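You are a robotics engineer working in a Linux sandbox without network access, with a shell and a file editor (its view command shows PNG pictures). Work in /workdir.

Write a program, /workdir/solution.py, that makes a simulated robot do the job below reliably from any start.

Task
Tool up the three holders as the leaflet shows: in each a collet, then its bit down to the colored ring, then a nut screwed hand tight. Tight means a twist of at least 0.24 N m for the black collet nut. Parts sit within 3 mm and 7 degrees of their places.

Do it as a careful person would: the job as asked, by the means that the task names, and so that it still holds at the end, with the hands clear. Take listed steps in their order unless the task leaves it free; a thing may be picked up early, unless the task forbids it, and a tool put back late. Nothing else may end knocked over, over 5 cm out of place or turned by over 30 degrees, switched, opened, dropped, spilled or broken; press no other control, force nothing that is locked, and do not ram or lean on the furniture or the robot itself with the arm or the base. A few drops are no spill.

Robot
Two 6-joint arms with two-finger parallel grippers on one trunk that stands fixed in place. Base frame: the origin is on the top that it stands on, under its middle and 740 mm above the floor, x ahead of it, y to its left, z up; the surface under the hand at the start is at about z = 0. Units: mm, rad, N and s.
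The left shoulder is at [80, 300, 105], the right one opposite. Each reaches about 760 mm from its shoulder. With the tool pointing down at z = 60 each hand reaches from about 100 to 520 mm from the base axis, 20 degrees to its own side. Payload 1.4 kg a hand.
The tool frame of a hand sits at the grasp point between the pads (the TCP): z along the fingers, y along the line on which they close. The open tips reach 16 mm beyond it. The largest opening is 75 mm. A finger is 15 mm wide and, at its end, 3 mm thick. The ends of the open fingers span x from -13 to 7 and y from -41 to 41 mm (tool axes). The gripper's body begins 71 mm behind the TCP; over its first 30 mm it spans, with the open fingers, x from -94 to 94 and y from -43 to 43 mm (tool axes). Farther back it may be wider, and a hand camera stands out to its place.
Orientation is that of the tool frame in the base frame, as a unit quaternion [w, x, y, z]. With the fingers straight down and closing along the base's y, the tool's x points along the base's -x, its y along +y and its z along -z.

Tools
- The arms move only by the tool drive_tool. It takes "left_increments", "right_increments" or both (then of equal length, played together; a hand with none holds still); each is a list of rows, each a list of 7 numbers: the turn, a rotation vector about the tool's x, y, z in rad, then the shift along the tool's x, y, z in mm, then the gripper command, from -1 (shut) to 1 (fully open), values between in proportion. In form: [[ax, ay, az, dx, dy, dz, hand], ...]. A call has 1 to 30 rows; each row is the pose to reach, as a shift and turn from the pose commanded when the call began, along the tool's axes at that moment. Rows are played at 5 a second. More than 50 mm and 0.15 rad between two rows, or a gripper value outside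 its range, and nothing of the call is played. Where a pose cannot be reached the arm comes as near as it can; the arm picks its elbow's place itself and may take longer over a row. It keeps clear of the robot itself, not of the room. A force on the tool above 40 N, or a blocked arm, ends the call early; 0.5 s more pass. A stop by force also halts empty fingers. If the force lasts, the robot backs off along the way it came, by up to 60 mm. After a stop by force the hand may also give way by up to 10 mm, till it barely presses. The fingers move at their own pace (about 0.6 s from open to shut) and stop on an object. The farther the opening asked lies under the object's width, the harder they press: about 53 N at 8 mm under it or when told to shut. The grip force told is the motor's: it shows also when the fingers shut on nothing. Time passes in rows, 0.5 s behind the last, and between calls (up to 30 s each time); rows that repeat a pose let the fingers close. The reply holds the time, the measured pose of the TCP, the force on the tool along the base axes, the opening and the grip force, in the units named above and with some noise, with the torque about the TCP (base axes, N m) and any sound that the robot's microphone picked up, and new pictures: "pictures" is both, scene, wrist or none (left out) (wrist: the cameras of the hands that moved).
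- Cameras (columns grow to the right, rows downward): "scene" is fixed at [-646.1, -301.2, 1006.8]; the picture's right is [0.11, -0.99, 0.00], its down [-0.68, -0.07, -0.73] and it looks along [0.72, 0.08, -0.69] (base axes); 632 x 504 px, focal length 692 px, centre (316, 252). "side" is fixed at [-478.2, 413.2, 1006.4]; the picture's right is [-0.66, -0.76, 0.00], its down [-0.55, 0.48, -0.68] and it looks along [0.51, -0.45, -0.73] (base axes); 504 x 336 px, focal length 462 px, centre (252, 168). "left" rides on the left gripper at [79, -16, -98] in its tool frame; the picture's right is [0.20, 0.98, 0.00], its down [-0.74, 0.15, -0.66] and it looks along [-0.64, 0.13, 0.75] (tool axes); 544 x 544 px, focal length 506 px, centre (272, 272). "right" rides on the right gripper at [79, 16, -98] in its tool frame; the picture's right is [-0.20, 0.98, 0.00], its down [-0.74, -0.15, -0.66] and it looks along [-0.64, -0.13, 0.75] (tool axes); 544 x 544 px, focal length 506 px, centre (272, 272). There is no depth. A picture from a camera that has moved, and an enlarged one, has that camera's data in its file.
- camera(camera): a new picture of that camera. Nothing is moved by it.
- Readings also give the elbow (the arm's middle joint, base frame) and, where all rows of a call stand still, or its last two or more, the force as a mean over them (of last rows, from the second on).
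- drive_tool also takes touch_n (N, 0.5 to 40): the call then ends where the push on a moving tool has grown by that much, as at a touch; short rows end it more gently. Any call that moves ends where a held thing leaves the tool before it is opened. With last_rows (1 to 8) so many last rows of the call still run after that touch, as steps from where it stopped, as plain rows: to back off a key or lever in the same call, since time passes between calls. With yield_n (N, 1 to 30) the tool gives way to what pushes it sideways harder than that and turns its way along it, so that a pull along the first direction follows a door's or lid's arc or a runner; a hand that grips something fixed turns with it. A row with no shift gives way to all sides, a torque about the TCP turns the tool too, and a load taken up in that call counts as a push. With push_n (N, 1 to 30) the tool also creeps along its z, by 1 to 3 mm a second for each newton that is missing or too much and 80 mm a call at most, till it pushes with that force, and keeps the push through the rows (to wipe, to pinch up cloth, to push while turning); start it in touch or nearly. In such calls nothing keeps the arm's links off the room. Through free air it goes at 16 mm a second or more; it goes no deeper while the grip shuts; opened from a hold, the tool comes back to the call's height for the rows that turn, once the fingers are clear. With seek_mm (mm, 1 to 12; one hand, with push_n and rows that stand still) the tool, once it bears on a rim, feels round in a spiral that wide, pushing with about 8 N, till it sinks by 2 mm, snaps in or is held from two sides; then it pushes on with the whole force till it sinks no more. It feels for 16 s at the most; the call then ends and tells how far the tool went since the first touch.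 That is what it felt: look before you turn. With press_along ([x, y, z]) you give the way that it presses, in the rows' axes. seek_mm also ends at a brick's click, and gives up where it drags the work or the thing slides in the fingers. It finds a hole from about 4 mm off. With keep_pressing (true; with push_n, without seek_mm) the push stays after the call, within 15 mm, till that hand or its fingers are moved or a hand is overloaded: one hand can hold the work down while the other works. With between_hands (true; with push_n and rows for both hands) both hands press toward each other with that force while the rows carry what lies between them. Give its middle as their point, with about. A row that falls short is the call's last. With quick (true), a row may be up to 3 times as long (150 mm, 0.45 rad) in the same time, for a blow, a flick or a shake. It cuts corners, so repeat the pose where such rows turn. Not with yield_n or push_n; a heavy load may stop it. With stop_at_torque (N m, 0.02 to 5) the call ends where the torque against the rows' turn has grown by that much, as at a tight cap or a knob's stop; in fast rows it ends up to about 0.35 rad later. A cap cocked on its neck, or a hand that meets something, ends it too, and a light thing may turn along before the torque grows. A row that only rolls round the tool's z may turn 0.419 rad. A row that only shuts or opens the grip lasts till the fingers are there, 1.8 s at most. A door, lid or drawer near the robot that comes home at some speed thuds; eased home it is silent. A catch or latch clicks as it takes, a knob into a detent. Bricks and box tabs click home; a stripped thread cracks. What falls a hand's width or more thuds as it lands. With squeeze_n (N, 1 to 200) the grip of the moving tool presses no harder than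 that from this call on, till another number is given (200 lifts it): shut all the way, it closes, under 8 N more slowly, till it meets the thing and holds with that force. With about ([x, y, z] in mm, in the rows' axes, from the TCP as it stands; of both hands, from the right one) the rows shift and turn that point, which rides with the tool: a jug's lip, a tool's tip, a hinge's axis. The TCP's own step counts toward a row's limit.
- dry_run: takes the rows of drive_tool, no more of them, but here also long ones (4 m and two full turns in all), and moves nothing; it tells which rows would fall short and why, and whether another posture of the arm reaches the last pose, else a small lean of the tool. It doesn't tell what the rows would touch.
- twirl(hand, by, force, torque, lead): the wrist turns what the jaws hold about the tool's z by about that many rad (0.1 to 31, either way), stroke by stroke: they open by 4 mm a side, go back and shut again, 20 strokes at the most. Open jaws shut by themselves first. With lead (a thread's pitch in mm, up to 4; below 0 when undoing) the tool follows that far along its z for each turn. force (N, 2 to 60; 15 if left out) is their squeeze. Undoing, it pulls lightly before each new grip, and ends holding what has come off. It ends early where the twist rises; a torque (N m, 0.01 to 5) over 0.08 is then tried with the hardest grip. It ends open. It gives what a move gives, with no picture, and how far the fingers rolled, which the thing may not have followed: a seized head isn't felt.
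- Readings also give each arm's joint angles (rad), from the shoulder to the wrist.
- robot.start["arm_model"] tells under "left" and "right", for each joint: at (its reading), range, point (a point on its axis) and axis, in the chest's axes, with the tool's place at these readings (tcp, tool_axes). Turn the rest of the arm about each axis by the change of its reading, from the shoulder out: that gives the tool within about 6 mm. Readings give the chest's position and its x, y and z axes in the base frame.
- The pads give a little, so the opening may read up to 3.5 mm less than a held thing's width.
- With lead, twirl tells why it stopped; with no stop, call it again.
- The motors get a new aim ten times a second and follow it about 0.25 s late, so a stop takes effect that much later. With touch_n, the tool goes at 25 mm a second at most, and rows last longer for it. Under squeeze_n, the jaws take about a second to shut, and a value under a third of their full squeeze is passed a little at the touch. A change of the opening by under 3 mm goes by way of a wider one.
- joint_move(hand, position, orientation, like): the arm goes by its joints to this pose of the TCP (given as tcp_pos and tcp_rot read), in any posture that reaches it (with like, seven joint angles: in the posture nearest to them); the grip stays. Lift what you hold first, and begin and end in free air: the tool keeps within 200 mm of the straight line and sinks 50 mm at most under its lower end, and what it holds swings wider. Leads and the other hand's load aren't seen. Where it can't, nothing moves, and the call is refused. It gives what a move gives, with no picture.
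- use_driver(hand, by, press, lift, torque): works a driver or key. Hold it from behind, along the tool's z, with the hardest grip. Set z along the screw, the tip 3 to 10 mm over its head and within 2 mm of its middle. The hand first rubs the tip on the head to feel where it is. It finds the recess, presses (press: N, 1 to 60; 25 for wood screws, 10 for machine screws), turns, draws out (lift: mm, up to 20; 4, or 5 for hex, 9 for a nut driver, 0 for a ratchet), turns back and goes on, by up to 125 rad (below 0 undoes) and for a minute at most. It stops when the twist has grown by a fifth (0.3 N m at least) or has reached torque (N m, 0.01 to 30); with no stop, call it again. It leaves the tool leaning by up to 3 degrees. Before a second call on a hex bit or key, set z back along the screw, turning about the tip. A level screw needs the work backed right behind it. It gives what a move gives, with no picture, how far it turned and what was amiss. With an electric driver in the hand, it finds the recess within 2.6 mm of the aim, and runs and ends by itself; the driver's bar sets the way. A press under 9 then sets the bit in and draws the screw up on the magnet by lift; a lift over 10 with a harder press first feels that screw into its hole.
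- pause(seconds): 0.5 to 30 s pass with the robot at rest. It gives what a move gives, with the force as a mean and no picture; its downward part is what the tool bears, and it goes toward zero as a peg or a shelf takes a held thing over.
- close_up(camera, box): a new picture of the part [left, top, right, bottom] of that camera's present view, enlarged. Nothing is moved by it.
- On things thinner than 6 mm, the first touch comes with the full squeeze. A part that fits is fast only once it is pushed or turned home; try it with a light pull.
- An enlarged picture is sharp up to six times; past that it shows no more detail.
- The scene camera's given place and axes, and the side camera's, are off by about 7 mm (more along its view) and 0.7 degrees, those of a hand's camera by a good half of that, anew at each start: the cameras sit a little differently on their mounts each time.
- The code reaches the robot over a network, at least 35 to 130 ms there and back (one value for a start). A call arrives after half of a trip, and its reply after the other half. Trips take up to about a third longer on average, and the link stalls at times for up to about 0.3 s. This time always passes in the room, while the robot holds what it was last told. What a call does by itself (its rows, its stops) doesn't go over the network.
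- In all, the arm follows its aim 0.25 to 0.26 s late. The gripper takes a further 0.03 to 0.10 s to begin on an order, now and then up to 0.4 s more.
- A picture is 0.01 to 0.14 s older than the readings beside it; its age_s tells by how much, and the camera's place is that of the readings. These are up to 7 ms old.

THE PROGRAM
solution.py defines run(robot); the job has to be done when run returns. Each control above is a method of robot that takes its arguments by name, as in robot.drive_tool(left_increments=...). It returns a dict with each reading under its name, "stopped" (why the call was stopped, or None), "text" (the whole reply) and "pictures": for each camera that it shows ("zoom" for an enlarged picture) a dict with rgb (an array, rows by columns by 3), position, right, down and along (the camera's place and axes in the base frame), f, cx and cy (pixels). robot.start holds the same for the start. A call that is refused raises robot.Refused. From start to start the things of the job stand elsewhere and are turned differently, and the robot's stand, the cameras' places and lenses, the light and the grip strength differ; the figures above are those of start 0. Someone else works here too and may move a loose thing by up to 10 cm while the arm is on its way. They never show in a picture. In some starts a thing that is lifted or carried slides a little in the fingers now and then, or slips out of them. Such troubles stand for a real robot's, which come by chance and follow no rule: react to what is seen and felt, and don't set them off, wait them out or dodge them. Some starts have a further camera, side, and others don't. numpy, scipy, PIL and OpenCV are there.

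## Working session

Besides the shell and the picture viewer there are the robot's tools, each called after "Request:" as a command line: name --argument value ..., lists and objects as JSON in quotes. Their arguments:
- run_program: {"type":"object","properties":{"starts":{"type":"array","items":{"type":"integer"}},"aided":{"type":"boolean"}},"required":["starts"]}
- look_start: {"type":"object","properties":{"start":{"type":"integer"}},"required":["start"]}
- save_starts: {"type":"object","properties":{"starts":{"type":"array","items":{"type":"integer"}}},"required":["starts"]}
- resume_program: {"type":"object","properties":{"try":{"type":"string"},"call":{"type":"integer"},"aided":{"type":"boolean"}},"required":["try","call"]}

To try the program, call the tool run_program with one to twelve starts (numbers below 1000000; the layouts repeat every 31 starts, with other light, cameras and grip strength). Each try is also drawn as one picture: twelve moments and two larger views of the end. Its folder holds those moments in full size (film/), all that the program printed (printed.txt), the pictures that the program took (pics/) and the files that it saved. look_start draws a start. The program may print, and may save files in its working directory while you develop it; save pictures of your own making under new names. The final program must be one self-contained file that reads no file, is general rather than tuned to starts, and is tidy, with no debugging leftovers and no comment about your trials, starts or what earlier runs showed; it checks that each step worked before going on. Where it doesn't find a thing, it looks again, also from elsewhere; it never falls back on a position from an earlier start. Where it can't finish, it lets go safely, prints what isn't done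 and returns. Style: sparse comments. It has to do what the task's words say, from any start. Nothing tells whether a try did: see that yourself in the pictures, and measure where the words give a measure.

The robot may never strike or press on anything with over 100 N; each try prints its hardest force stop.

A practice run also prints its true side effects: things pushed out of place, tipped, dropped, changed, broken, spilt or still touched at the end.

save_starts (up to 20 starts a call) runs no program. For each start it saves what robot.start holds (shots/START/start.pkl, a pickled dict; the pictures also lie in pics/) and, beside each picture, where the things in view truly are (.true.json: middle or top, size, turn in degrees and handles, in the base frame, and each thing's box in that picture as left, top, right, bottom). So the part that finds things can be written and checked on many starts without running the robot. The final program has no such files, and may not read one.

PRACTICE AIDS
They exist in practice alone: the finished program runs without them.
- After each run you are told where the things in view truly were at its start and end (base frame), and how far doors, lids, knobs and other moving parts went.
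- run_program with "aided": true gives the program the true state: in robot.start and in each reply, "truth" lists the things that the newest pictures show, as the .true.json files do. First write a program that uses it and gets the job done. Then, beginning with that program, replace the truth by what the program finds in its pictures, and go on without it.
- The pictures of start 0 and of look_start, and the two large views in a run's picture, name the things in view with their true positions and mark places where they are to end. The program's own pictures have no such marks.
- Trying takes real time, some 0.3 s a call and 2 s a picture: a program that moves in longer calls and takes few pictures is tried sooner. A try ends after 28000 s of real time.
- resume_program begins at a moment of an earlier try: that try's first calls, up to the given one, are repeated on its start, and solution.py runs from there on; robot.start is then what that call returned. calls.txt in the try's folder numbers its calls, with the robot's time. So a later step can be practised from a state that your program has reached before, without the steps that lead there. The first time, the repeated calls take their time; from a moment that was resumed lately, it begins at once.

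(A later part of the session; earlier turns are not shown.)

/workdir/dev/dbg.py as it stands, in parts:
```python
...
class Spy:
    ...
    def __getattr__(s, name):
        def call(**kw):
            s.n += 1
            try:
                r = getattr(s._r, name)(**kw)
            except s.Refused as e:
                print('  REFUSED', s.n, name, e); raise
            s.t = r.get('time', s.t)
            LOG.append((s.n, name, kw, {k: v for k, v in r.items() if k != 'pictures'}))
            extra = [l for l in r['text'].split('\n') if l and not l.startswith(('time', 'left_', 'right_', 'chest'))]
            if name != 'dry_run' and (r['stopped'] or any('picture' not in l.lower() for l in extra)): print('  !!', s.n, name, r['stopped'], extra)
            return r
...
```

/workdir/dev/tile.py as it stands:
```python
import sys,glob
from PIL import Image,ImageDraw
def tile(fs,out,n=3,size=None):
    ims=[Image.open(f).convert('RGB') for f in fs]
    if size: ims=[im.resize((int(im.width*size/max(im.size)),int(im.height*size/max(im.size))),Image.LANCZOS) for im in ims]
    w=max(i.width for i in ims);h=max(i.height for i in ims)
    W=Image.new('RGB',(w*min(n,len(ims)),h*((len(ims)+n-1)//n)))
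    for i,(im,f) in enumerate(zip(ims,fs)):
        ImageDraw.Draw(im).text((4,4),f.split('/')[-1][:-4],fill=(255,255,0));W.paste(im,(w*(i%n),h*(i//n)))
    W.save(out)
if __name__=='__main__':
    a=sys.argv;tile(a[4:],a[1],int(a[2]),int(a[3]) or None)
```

```bash
cd /workdir; sed -i "s/any('picture' not in l.lower() for l in extra)/any('picture' not in l.lower() and 'joints allow' not in l and 'its own' not in l for l in extra)/" dev/dbg.py; grep -v '!!' runs/010_start1/printed.txt | cut -c1-220; ls runs/010_start1; python3 dev/tile.py v/a.png 2 1000 runs/010_start1/fit0{05,08,09,10,11,13,14,15}*.jpg
```

```text
[[ -0.2   -0.74  -0.64  75.61]
 [  0.98  -0.15  -0.13  18.63]
 [ -0.    -0.66   0.75 -91.22]
 [  0.     0.     0.     1.  ]] True
   fit#0 call 3 nb=4 score 0.86 n 1057 moved [ 2.79 10.91 -0.93] [-2.42 -0.28  3.15] |u| 1.8
   fit#1 call 4 nb=4 score 0.87 n 771 moved [ 1.79 -0.7  -0.33] [-0.12  0.18  0.62] |u| 1.5
[   6.83    8.29   10.46   31.52   24.97  -36.5    -0.19   -0.47    0.45   -0.19   -0.19   -0.92 8946.16 2125.12 -244.67   -3.81   -3.62    2.4     0.33    0.04   -0.96]
   fit#2 call 6 nb=1 score 0.72 n 238 moved [ 2.84  0.64 -2.79] [-0.58  0.2   0.12] |u| 1.3
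look 70 call 6 t 9.9 tcp [129.93 -90.2  102.35] gap 50.0 F [0.  1.7 1.1] M [-0.03  0.04  0.04] cmd-q [ 2.1  -5.09 -4.71 -6.08  6.94 10.39]
  base [128.26 -86.51   1.  ]
   fit#3 call 7 nb=1 score 0.82 n 239 moved [ 1.1  -0.67 -1.12] [-0.4  -0.14 -0.18] |u| 1.3
look 25 call 7 t 11.7 tcp [128.22 -90.9   60.23] gap 50.0 F [0.8 0.2 0.3] M [-0.02  0.07  0.03] cmd-q [ 6.74 -4.4  -2.67 -9.3   6.33  8.94]
  base [127.56 -86.3    0.06]
True 1
after glide [ 0.11 -0.67 -0.32]
True 0 [ 0.11 -0.67 -0.32]
gripped call 10 t 16.6 tcp [127.17 -88.29  35.41] gap 19.4 F [ 0.  -0.8  0. ] M [ 0.01  0.03 -0.01] cmd-q [ 0.59 -0.26 -0.35  0.49  1.82  1.47]
  moved [-0.11  0.01 -0.13]
   fit#4 call 10 nb=1 score 0.79 n 184 moved [ 0.05 -1.01 -0.53] [ 0.68 -0.02  0.01] |u| 1.0
   in hand [ 0.38  0.47 10.79] axis [-0.14  0.   -0.99] world [126.97 -87.2   24.66] [0.01 0.01 1.  ]
     truth spring collet [131.0, -85.0, 114.0] 0 [98.0, 129.0] -121.0
     truth spring collet [414.0, -106.0, 16.0] 0 [0.0, 31.0] 51.0
     truth spring collet [380.0, 10.0, 16.0] 0 [0.0, 31.0] 4.0
     truth black collet nut [622.0, -486.0, 11.0] 0 [0.0, 21.0] -136.0
     truth black collet nut [422.0, -361.0, 11.0] 0 [0.0, 21.0] -4.0
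     truth black collet nut [482.0, -562.0, 11.0] 0 [0.0, 21.0] -95.0
   fit#5 call 13 nb=1 score 0.76 n 335 moved [-0.13  0.09  1.78] [-1.73 -0.16 -0.24] |u| 1.9
   in hand [-0.8   0.09 12.08] axis [-0.11  0.01 -0.99] world [ 359.52 -159.57  121.87] [-0.03  0.    1.  ]
   fit#6 call 13 nb=4 score 0.86 n 923 moved [ 1.54 -0.34 -0.53] [0.05 0.2  0.01] |u| 1.4
     truth spring collet [361.0, -160.0, 115.0] 1 [99.0, 130.0] -168.0
     truth spring collet [414.0, -106.0, 16.0] 0 [0.0, 31.0] 51.0
     truth spring collet [380.0, 10.0, 16.0] 0 [0.0, 31.0] 4.0
     truth black collet nut [622.0, -486.0, 11.0] 0 [0.0, 21.0] -136.0
     truth black collet nut [422.0, -361.0, 11.0] 0 [0.0, 21.0] -4.0
     truth black collet nut [482.0, -562.0, 11.0] 0 [0.0, 21.0] -95.0
base [ 356.56 -158.22    0.09]
True 4 [ 0.33 -0.45 77.71]
   fit#7 call 20 nb=1 score 0.73 n 356 moved [-0.02  0.    0.05] [ 0.13 -0.13 -0.13] |u| 0.2
   in hand [-0.83  0.06 12.11] axis [-0.11  0.02 -0.99] world [ 357.   -158.92  102.68] [0. 0. 1.]
   fit#8 call 20 nb=4 score 0.84 n 886 moved [-0.67  0.07 -0.01] [-0.06 -0.02  0.18] |u| 0.8
     truth spring collet [358.0, -158.0, 96.0] 1 [80.0, 111.0] -168.0
     truth spring collet [414.0, -106.0, 16.0] 0 [0.0, 31.0] 51.0
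     truth spring collet [380.0, 10.0, 16.0] 0 [0.0, 31.0] 4.0
     truth black collet nut [622.0, -486.0, 11.0] 0 [0.0, 21.0] -136.0
     truth black collet nut [422.0, -361.0, 11.0] 0 [0.0, 21.0] -4.0
     truth black collet nut [482.0, -562.0, 11.0] 0 [0.0, 21.0] -95.0
base [ 357.3  -159.5     0.02]
True 1 [-0.14 -0.02 77.67]
down -8 call 23 t 31.5 tcp [ 354.27 -160.97  102.07] gap 19.4 F [ 0.1  0.2 -1.1] M [-0.03  0.04  0.  ] cmd-q [-2.08 -3.63 -1.17 -3.58 -2.82 -0.64]
[-1.4  -0.53 -9.31]
down -17 call 24 t 32.8 tcp [ 354.95 -160.95   94.17] gap 19.4 F [-1.2 -0.5 -1.2] M [-0.03 -0.01 -0.03] cmd-q [-1.24 -0.54 -0.25 -2.   -2.67  0.2 ]
[ -0.54  -0.42 -17.2 ]
down -21 call 25 t 34.3 tcp [ 354.85 -160.58   93.66] gap 19.4 F [0.6 0.  1.4] M [-0.07  0.06  0.  ] cmd-q [ -2.24  -0.04  13.02 -16.27  -2.86  -1.12]
[ -0.65  -0.06 -17.71]
down -26 call 26 t 35.8 tcp [ 354.67 -160.66   91.68] gap 19.4 F [4.  1.3 6.3] M [-0.12  0.09  0.01] cmd-q [ -2.17   2.04  22.46 -27.9   -2.85  -0.99]
[ -0.84  -0.14 -19.69]
     truth spring collet [357.0, -159.0, 73.0] 0 [57.0, 88.0] -168.0
     truth spring collet [414.0, -106.0, 16.0] 0 [0.0, 31.0] 51.0
     truth spring collet [380.0, 10.0, 16.0] 0 [0.0, 31.0] 4.0
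     truth black collet nut [622.0, -486.0, 11.0] 0 [0.0, 21.0] -136.0
     truth black collet nut [422.0, -361.0, 11.0] 0 [0.0, 21.0] -4.0
     truth black collet nut [482.0, -562.0, 11.0] 0 [0.0, 21.0] -95.0
     truth spring collet [357.0, -159.0, 73.0] 0 [57.0, 88.0] -168.0
     truth spring collet [414.0, -106.0, 16.0] 0 [0.0, 31.0] 51.0
     truth spring collet [380.0, 10.0, 16.0] 0 [0.0, 31.0] 4.0
     truth black collet nut [622.0, -486.0, 11.0] 0 [0.0, 21.0] -136.0
     truth black collet nut [422.0, -361.0, 11.0] 0 [0.0, 21.0] -4.0
     truth black collet nut [482.0, -562.0, 11.0] 0 [0.0, 21.0] -95.0
   fit#9 call 29 nb=4 score 0.77 n 1013 moved [ 0.65 -0.3  -0.28] [0.04 0.09 0.06] |u| 0.7
   fit#10 call 29 nb=1 score 0.65 n 478 moved [ 0.35  2.01 -4.54] [-0.18  0.07  0.07] |u| 2.5
seated [-86.16  -1.41  56.6 ] [-0. -0.  1.] [-86.16  -1.52  87.6 ]
   fit#11 call 31 nb=6 score 0.95 n 441 moved [-1.29 -0.6   2.55] [-0.26 -0.04  0.46] |u| 2.1
look 85 call 31 t 42.3 tcp [256.5    8.58 128.64] gap 36.4 F [-2.  -1.9 -1.6] M [0.06 0.03 0.07] cmd-q [-6.99 -6.56  0.22  3.24 10.93  7.97]
  base [262.35   7.16  25.35]
   fit#12 call 32 nb=6 score 0.94 n 469 moved [ 0.6  -0.96  0.68] [-0.37  0.31  0.21] |u| 1.8
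look 45 call 32 t 44.0 tcp [258.09   5.8   89.03] gap 36.4 F [0.3 0.9 0.7] M [-0.04  0.02  0.  ] cmd-q [ -4.36  -3.61   4.57 -12.23   7.81  -0.84]
  base [261.76   7.27  25.49]
True 1
after glide [-1.09 -0.45  1.59]
True 1 [-0.23 -0.4  -0.82]
gripped call 36 t 50.0 tcp [260.45   5.7   42.87] gap 10.4 F [-0.1  0.9  0.3] M [ 0.01  0.03 -0.04] cmd-q [-0.15 -0.14 -0.19 -0.13  0.59 -0.09]
  moved [-0.18 -0.   -0.09]
   fit#13 call 36 nb=1 score 0.58 n 96 moved [-0.1  -0.17 -0.09] [-0.04 -0.07 -0.09] |u| 0.2
   in hand [-0.17 -0.17 12.59] axis [-0.13 -0.   -0.99] world [261.69   7.08  30.42] [-0.  0.  1.]
lift call 37 t 51.9 tcp [260.11   5.91  51.44] gap 10.4 F [-0.4  0.6 -0.4] M [0.02 0.01 0.03] cmd-q [-0.59 -8.28 -2.59  4.73  1.22 -0.39]
lift call 38 t 53.9 tcp [260.2    5.77  70.76] gap 10.4 F [-0.8  0.6 -1.5] M [ 0.04 -0.03 -0.01] cmd-q [  0.3  -14.4   -3.37   5.14   0.01   0.  ]
     truth blue drill bit [262.0, 7.0, 123.0] 1 [88.0, 157.0] -45.0
   fit#14 call 40 nb=1 score 0.82 n 194 moved [-0.01  0.36 -1.15] [-1.53 -0.12 -0.18] |u| 1.4
   in hand [ 0.97 -0.07 16.44] axis [-0.11  0.01 -0.99] world [261.43   6.88 112.85] [-0.01 -0.    1.  ]
   fit#15 call 42 nb=1 score 0.87 n 161 moved [-0.    0.03 -0.05] [-0.22  0.09  0.09] |u| 0.2
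   in hand [ 0.98 -0.07 16.38] axis [-0.1   0.01 -0.99] world [ 358.48 -161.22  126.25] [-0.    0.01  1.  ]
     truth blue drill bit [360.0, -163.0, 138.0] 2 [103.0, 172.0] -76.0
calls 42 time 58.3
calls.txt
film
film.png
fit000_003.jpg
fit001_004.jpg
fit002_006.jpg
fit003_007.jpg
fit004_010.jpg
fit005_013.jpg
fit006_013.jpg
fit007_020.jpg
fit008_020.jpg
fit009_029.jpg
fit010_029.jpg
fit011_031.jpg
fit012_032.jpg
fit013_036.jpg
fit014_040.jpg
fit015_042.jpg
log.pkl
pics
printed.txt
solution.py
```

View /workdir/v/a.png

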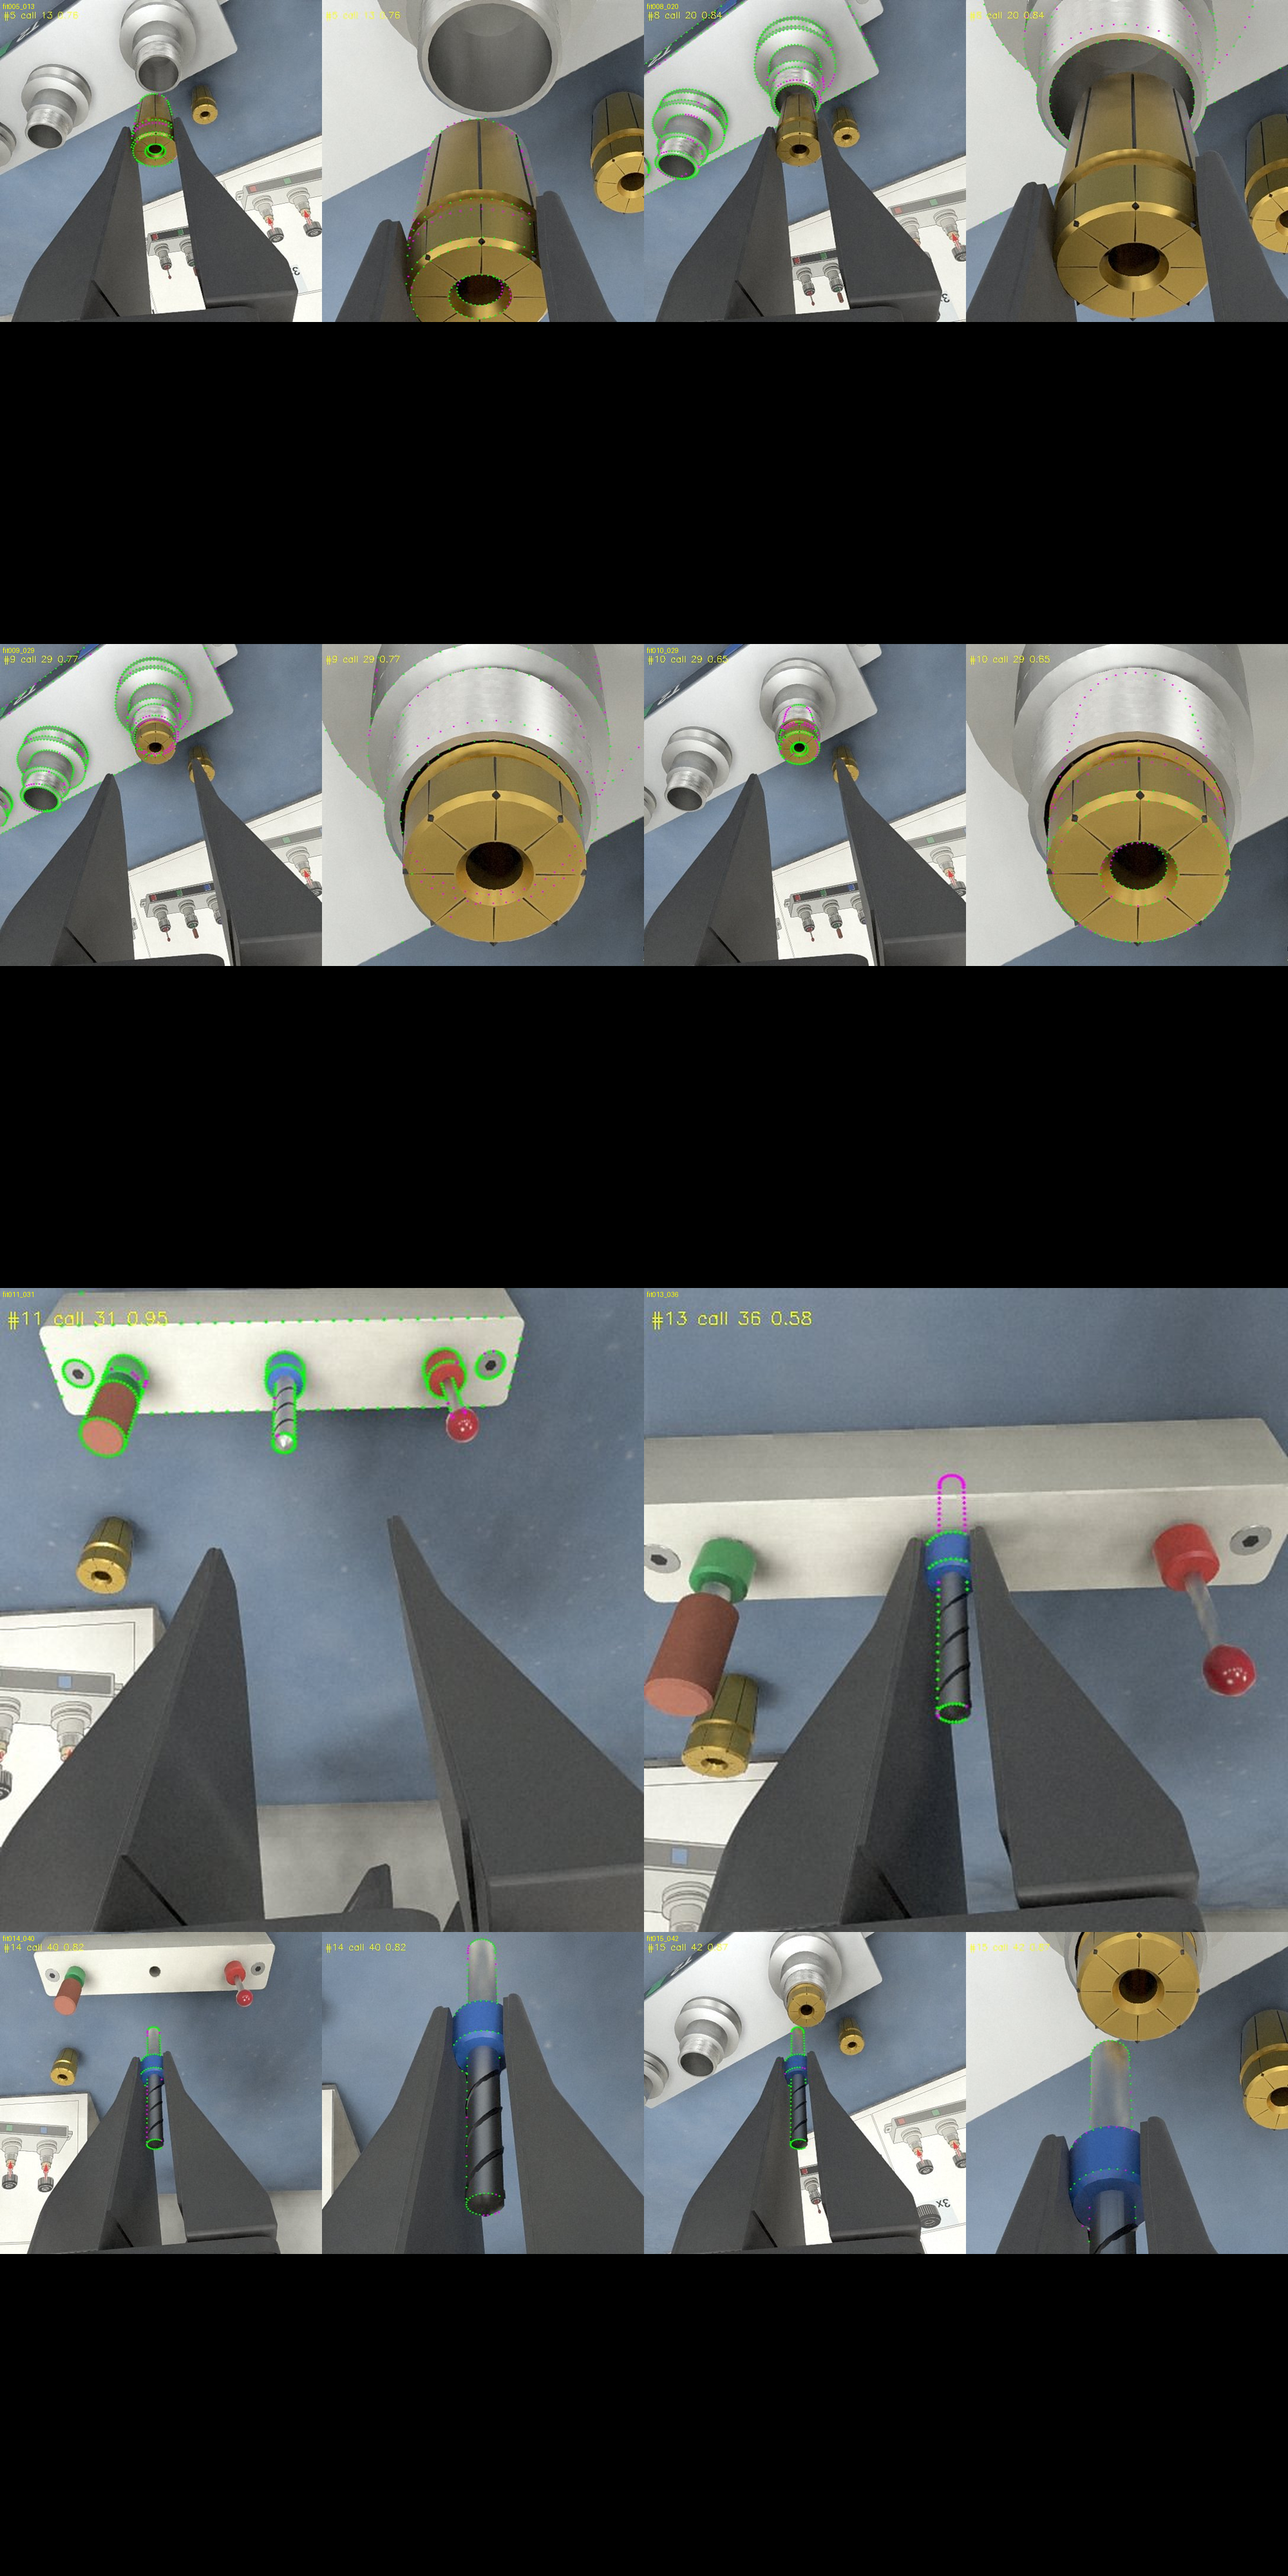

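```bash
cd /workdir; ls runs/010_start1/pics | grep png | tr '\n' ' '; cat runs/010_start1/calls.txt | tail -15; python3 dev/tile.py v/a.png 3 640 runs/005_start1/pics/00[1-6]_zoom.png; python3 - <<'E'
import pickle
L=pickle.load(open('/workdir/runs/010_start1/log.pkl','rb'));print(L[25][3]['text']);print(L[25][3].keys())
E
```

```text
000_left.png 000_right.png 000_scene.png 000_side.png 003_right.png 004_right.png 007_right.png 008_right.png 012_right.png 013_right.png 015_right.png 016_zoom.png 023_right.png 024_zoom.png 026_right.png 033_right.png 034_right.png 035_zoom.png 038_right.png 039_right.png 044_right.png 048_right.png 049_zoom.png 050_right.png 051_zoom.png 28 38.5 s drive_tool
29 38.6 s close_up
30 40.9 s drive_tool
31 42.3 s drive_tool
32 44.0 s drive_tool
33 45.6 s drive_tool
34 48.1 s drive_tool
35 49.1 s drive_tool
36 50.0 s drive_tool
37 51.9 s drive_tool
38 53.9 s drive_tool
39 55.9 s drive_tool
40 55.9 s close_up
41 58.3 s drive_tool
42 58.3 s close_up
time: 35.8
left_tcp_pos: [388.7, 219.9, 125.6]
left_tcp_rot: [-0.003, 0.004, 1.0, -0.01]
left_force: [0.3, -0.3, -0.9]
left_moment: [0.0, -0.02, 0.0]
left_finger_gap: 74.9
left_finger_force: 0.1
left_joint angles: [0.202, 0.431, 0.0, 1.299, 1.414, 1.55, 0.195]
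left_elbow: [187.0, 274.0, 345.0]
right_tcp_pos: [353.1, -155.7, 96.3]
right_tcp_rot: [0.072, -0.195, 0.977, 0.04]
right_force: [4.0, 1.3, 6.3]
right_moment: [-0.12, 0.09, 0.01]
right_finger_gap: 19.4
right_finger_force: 57.9
right_joint angles: [0.429, 0.232, 0.0, 1.663, 1.087, 1.525, 0.038]
right_elbow: [133.9, -266.0, 362.0]
right joints allow a turn about the tool's z of: [2.094, -2.094]
chest position: [0.1, 0.1, 105.1]
chest axes: [[1.0, 0.0, 0.0001], [0.0, 1.0, 0.0], [-0.0001, 0.0, 1.0]]
dict_keys(['stopped', 'text', 'time', 'left_tcp_pos', 'left_tcp_rot', 'left_force', 'left_moment', 'left_finger_gap', 'left_finger_force', 'left_joint angles', 'left_elbow', 'right_tcp_pos', 'right_tcp_rot', 'right_force', 'right_moment', 'right_finger_gap', 'right_finger_force', 'right_joint angles', 'right_elbow', "right joints allow a turn about the tool's z of", 'chest position', 'chest axes', 'truth'])
```

View /workdir/v/a.png

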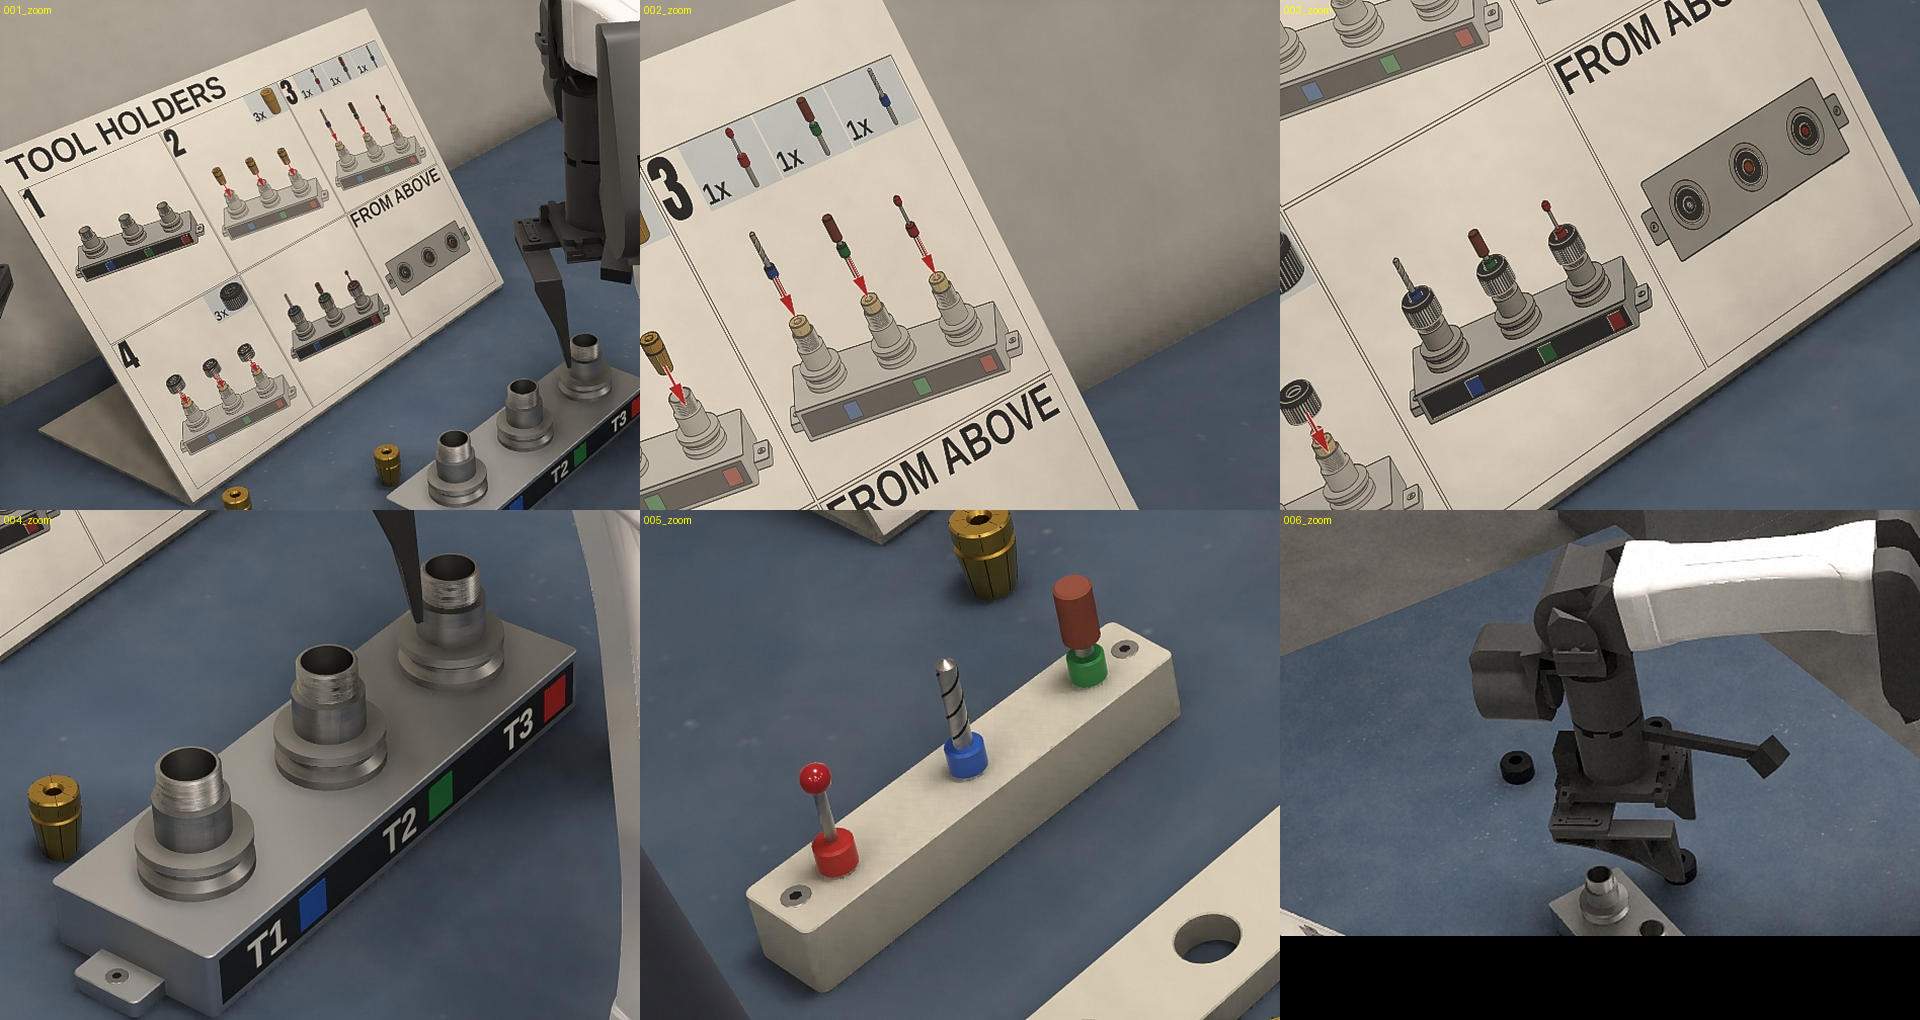

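```bash
cd /workdir/dev; cat >> lib.py <<'E'
def shot(run,name):
    j=json.load(open(f'/workdir/runs/{run}/pics/{name}.json'));j['rgb']=cv2.imread(f'/workdir/runs/{run}/pics/{name}.png')[...,::-1].copy();return j
E
cat ../runs/010_start1/pics/035_zoom.json; python3 - <<'E'
import cv2,numpy as np
a=[cv2.imread(f'/workdir/runs/010_start1/pics/{n}.png') for n in('024_zoom','035_zoom','051_zoom')]
cv2.imwrite('/workdir/v/a.png',np.hstack(a))
E
```

```text
{"position": [262.4, -181.5, 216.1], "right": [-0.1971, 0.9773, 0.0776], "down": [0.6579, 0.0731, 0.7495], "along": [0.7268, 0.1987, -0.6575], "f": 2293.6, "cx": 335.5, "cy": 816.0, "age_s": 0.026}
```

View /workdir/v/a.png

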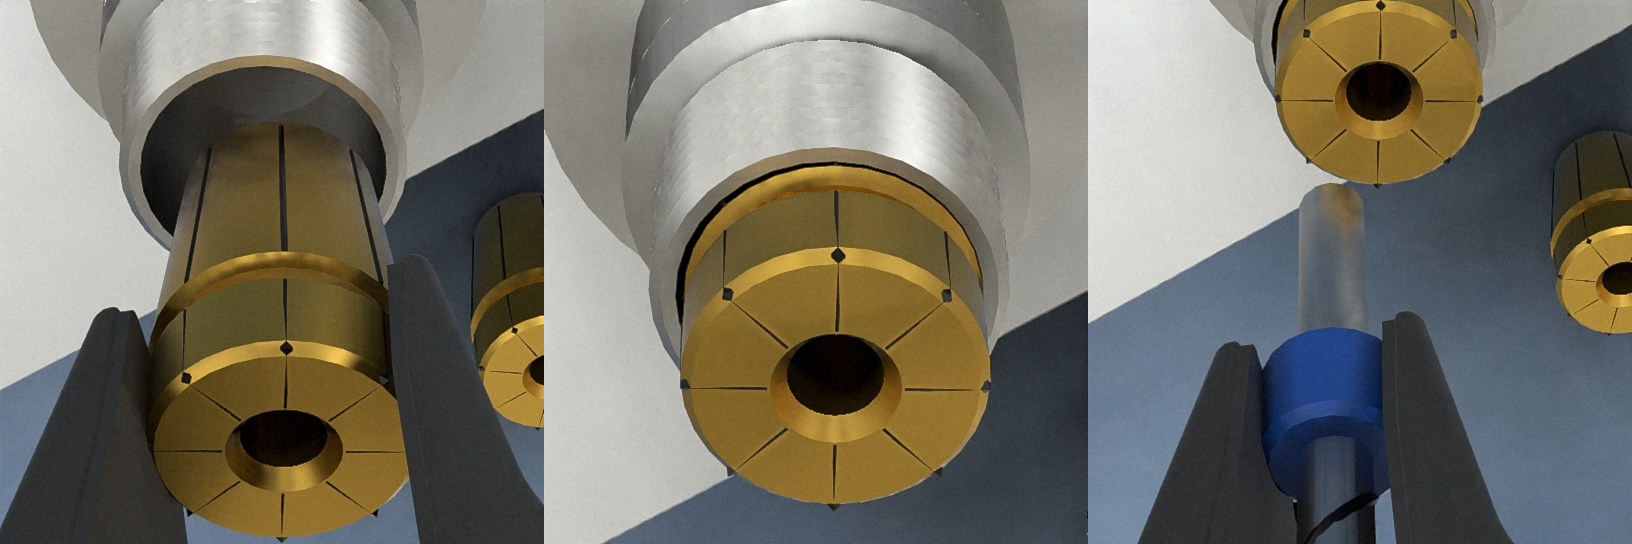

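```bash
cd /workdir && ls && wc -l src/* dev/* && cat build.sh && cat src/a_geo.py
```

```text
__pycache__
build.sh
dev
pics
runs
shots
solution.py
src
start0
v
  135 src/a_geo.py
  211 src/b_fit.py
   81 src/c_things.py
  116 src/d_est.py
  167 src/e_arm.py
   23 dev/an1.py
   37 dev/an2.py
  107 dev/ba.py
   15 dev/ba2.py
   58 dev/dbg.py
   45 dev/e0.py
   42 dev/eng.py
   10 dev/f2.py
   14 dev/fing.py
   67 dev/k.py
   19 dev/kin0.py
   42 dev/lib.py
   23 dev/p1.py
   22 dev/plot.py
   22 dev/t1.py
   26 dev/t2.py
   57 dev/t3.py
   26 dev/t4.py
   12 dev/tile.py
   16 dev/x1.py
   18 dev/x2.py
   19 dev/x3.py
   31 dev/x4.py
   95 dev/x5.py
 1556 total
#!/bin/bash
# usage: build.sh [experiment.py]   (practice build with logging)
cd /workdir; cat src/[a-y]_*.py $1 dev/dbg.py > solution.py; python3 -m py_compile solution.py
"""Tools up three holders: a collet, then its bit, then a nut screwed hand tight."""
import itertools
import math
from functools import cached_property

import cv2
import numpy as np
from numpy.linalg import inv, norm
from scipy.spatial.transform import Rotation

UP = np.array([0., 0., 1.])
RNG = np.random.default_rng(0)


class Trouble(Exception):
    """A step did not work."""


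# ---------------------------------------------------------------- geometry

def rx(a):
    c, s = math.cos(a), math.sin(a)
    return np.array([[1, 0, 0], [0, c, -s], [0, s, c]])


def ry(a):
    c, s = math.cos(a), math.sin(a)
    return np.array([[c, 0, s], [0, 1, 0], [-s, 0, c]])


def rz(a):
    c, s = math.cos(a), math.sin(a)
    return np.array([[c, -s, 0], [s, c, 0], [0, 0, 1]])


def turn(vector):
    return cv2.Rodrigues(np.asarray(vector, float))[0]


def rotvec(R):
    return Rotation.from_matrix(R).as_rotvec()


def pose(p=(0, 0, 0), R=np.eye(3)):
    T = np.eye(4)
    T[:3, :3], T[:3, 3] = R, p
    return T


def apply(T, X):
    return np.asarray(X, float) @ T[:3, :3].T + T[:3, 3]


def shifted(T, d):
    return pose(T[:3, 3] + d, T[:3, :3])


def about(centre, R):
    return pose(centre - R @ centre, R)


def unit(v):
    return v / np.maximum(norm(v, axis=-1, keepdims=True), 1e-9)


def wrap(a):
    return (a + math.pi) % (2 * math.pi) - math.pi


def between(a, b):
    """The least rotation that takes direction a to direction b."""
    axis = np.cross(a, b)
    return turn(unit(axis) * math.atan2(norm(axis), a @ b))


def downward(yaw, tilt):
    """Fingers down, then tipped forward by tilt."""
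    return rz(yaw) @ ry(math.pi - tilt)


LOW = np.array([-2.583, -1.536, 0.035, -1.536, 0.035, -2.059])
HIGH = np.array([3.019, 2.059, 3.054, 1.536, 3.107, 2.059])
LINKS = np.array([(60, 0, 105), (20, 0, 0), (0, 0, 264), (245, 0, 60), (73.95, 0, 0), (0, 0, 0)])
AXES = [2, 1, 1, 1, 2, 0]
FLANGE = pose((166.33, 0, -44), ry(math.pi / 2))


def senses(side):
    return np.array([side, 1, 1, 1, -side, side])


def chain(side, q):
    """Frames of the six joints and of the tool; side is 1 for the right arm, -1 for the left."""
    angles = np.moveaxis((q - np.array([0, 0, 1, 0, 1, 0]) * math.pi / 2) * senses(side), -1, 0)
    frames, T = [], pose((0, -300 * side, 0))
    for link, axis, c, s in zip(LINKS, AXES, np.cos(angles), np.sin(angles)):
        step = np.tile(pose(link), c.shape + (1, 1))
        i, j = (axis + 1) % 3, (axis + 2) % 3
        step[..., i, i], step[..., i, j], step[..., j, i], step[..., j, j] = c, -s, s, c
        T = T @ step
        frames.append(T)
    return frames + [T @ FLANGE]


def forward(side, q):
    return chain(side, q)[-1]


def inverse(side, T, margin=0.03):
    R = T[:3, :3]
    w = apply(T, (-44, 0, -166.33)) - (60, -300 * side, 105)
    heading = math.atan2(w[1], w[0])
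    B = rz(-heading) @ R
    pitch, swing = math.atan2(-B[2, 2], B[0, 2]), math.asin(min(1, max(-1, B[1, 2])))
    u = math.hypot(w[0], w[1]) - 73.95 * math.cos(pitch) - 20
    v = w[2] + 73.95 * math.sin(pitch)
    fore = math.hypot(245, 60)
    c = (u * u + v * v - 264 ** 2 - fore ** 2) / (2 * 264 * fore)
    if abs(c) > 0.985:
        return None
    bend = math.acos(c)
    q2 = math.atan2(u, v) - math.atan2(fore * math.sin(bend), 264 + fore * c)
    q3 = bend + math.atan2(60, 245)
    C = (ry(pitch) @ rz(swing)).T @ B @ ry(-math.pi / 2)
    q = np.array([side * heading, q2, q3, pitch - q2 - q3 + math.pi / 2,
                  math.pi / 2 - side * swing, side * math.atan2(C[2, 1], C[1, 1])])
    return q if np.all((q > LOW + margin) & (q < HIGH - margin)) else None


def jacobian(side, q, point=None):
    F = chain(side, q)
    point = F[6][:3, 3] if point is None else point
    axes = np.array([f[:3, axis] for f, axis in zip(F, AXES)]) * senses(side)[:, None]
    return np.vstack([np.cross(axes, [point - f[:3, 3] for f in F[:6]]).T, axes.T])
```

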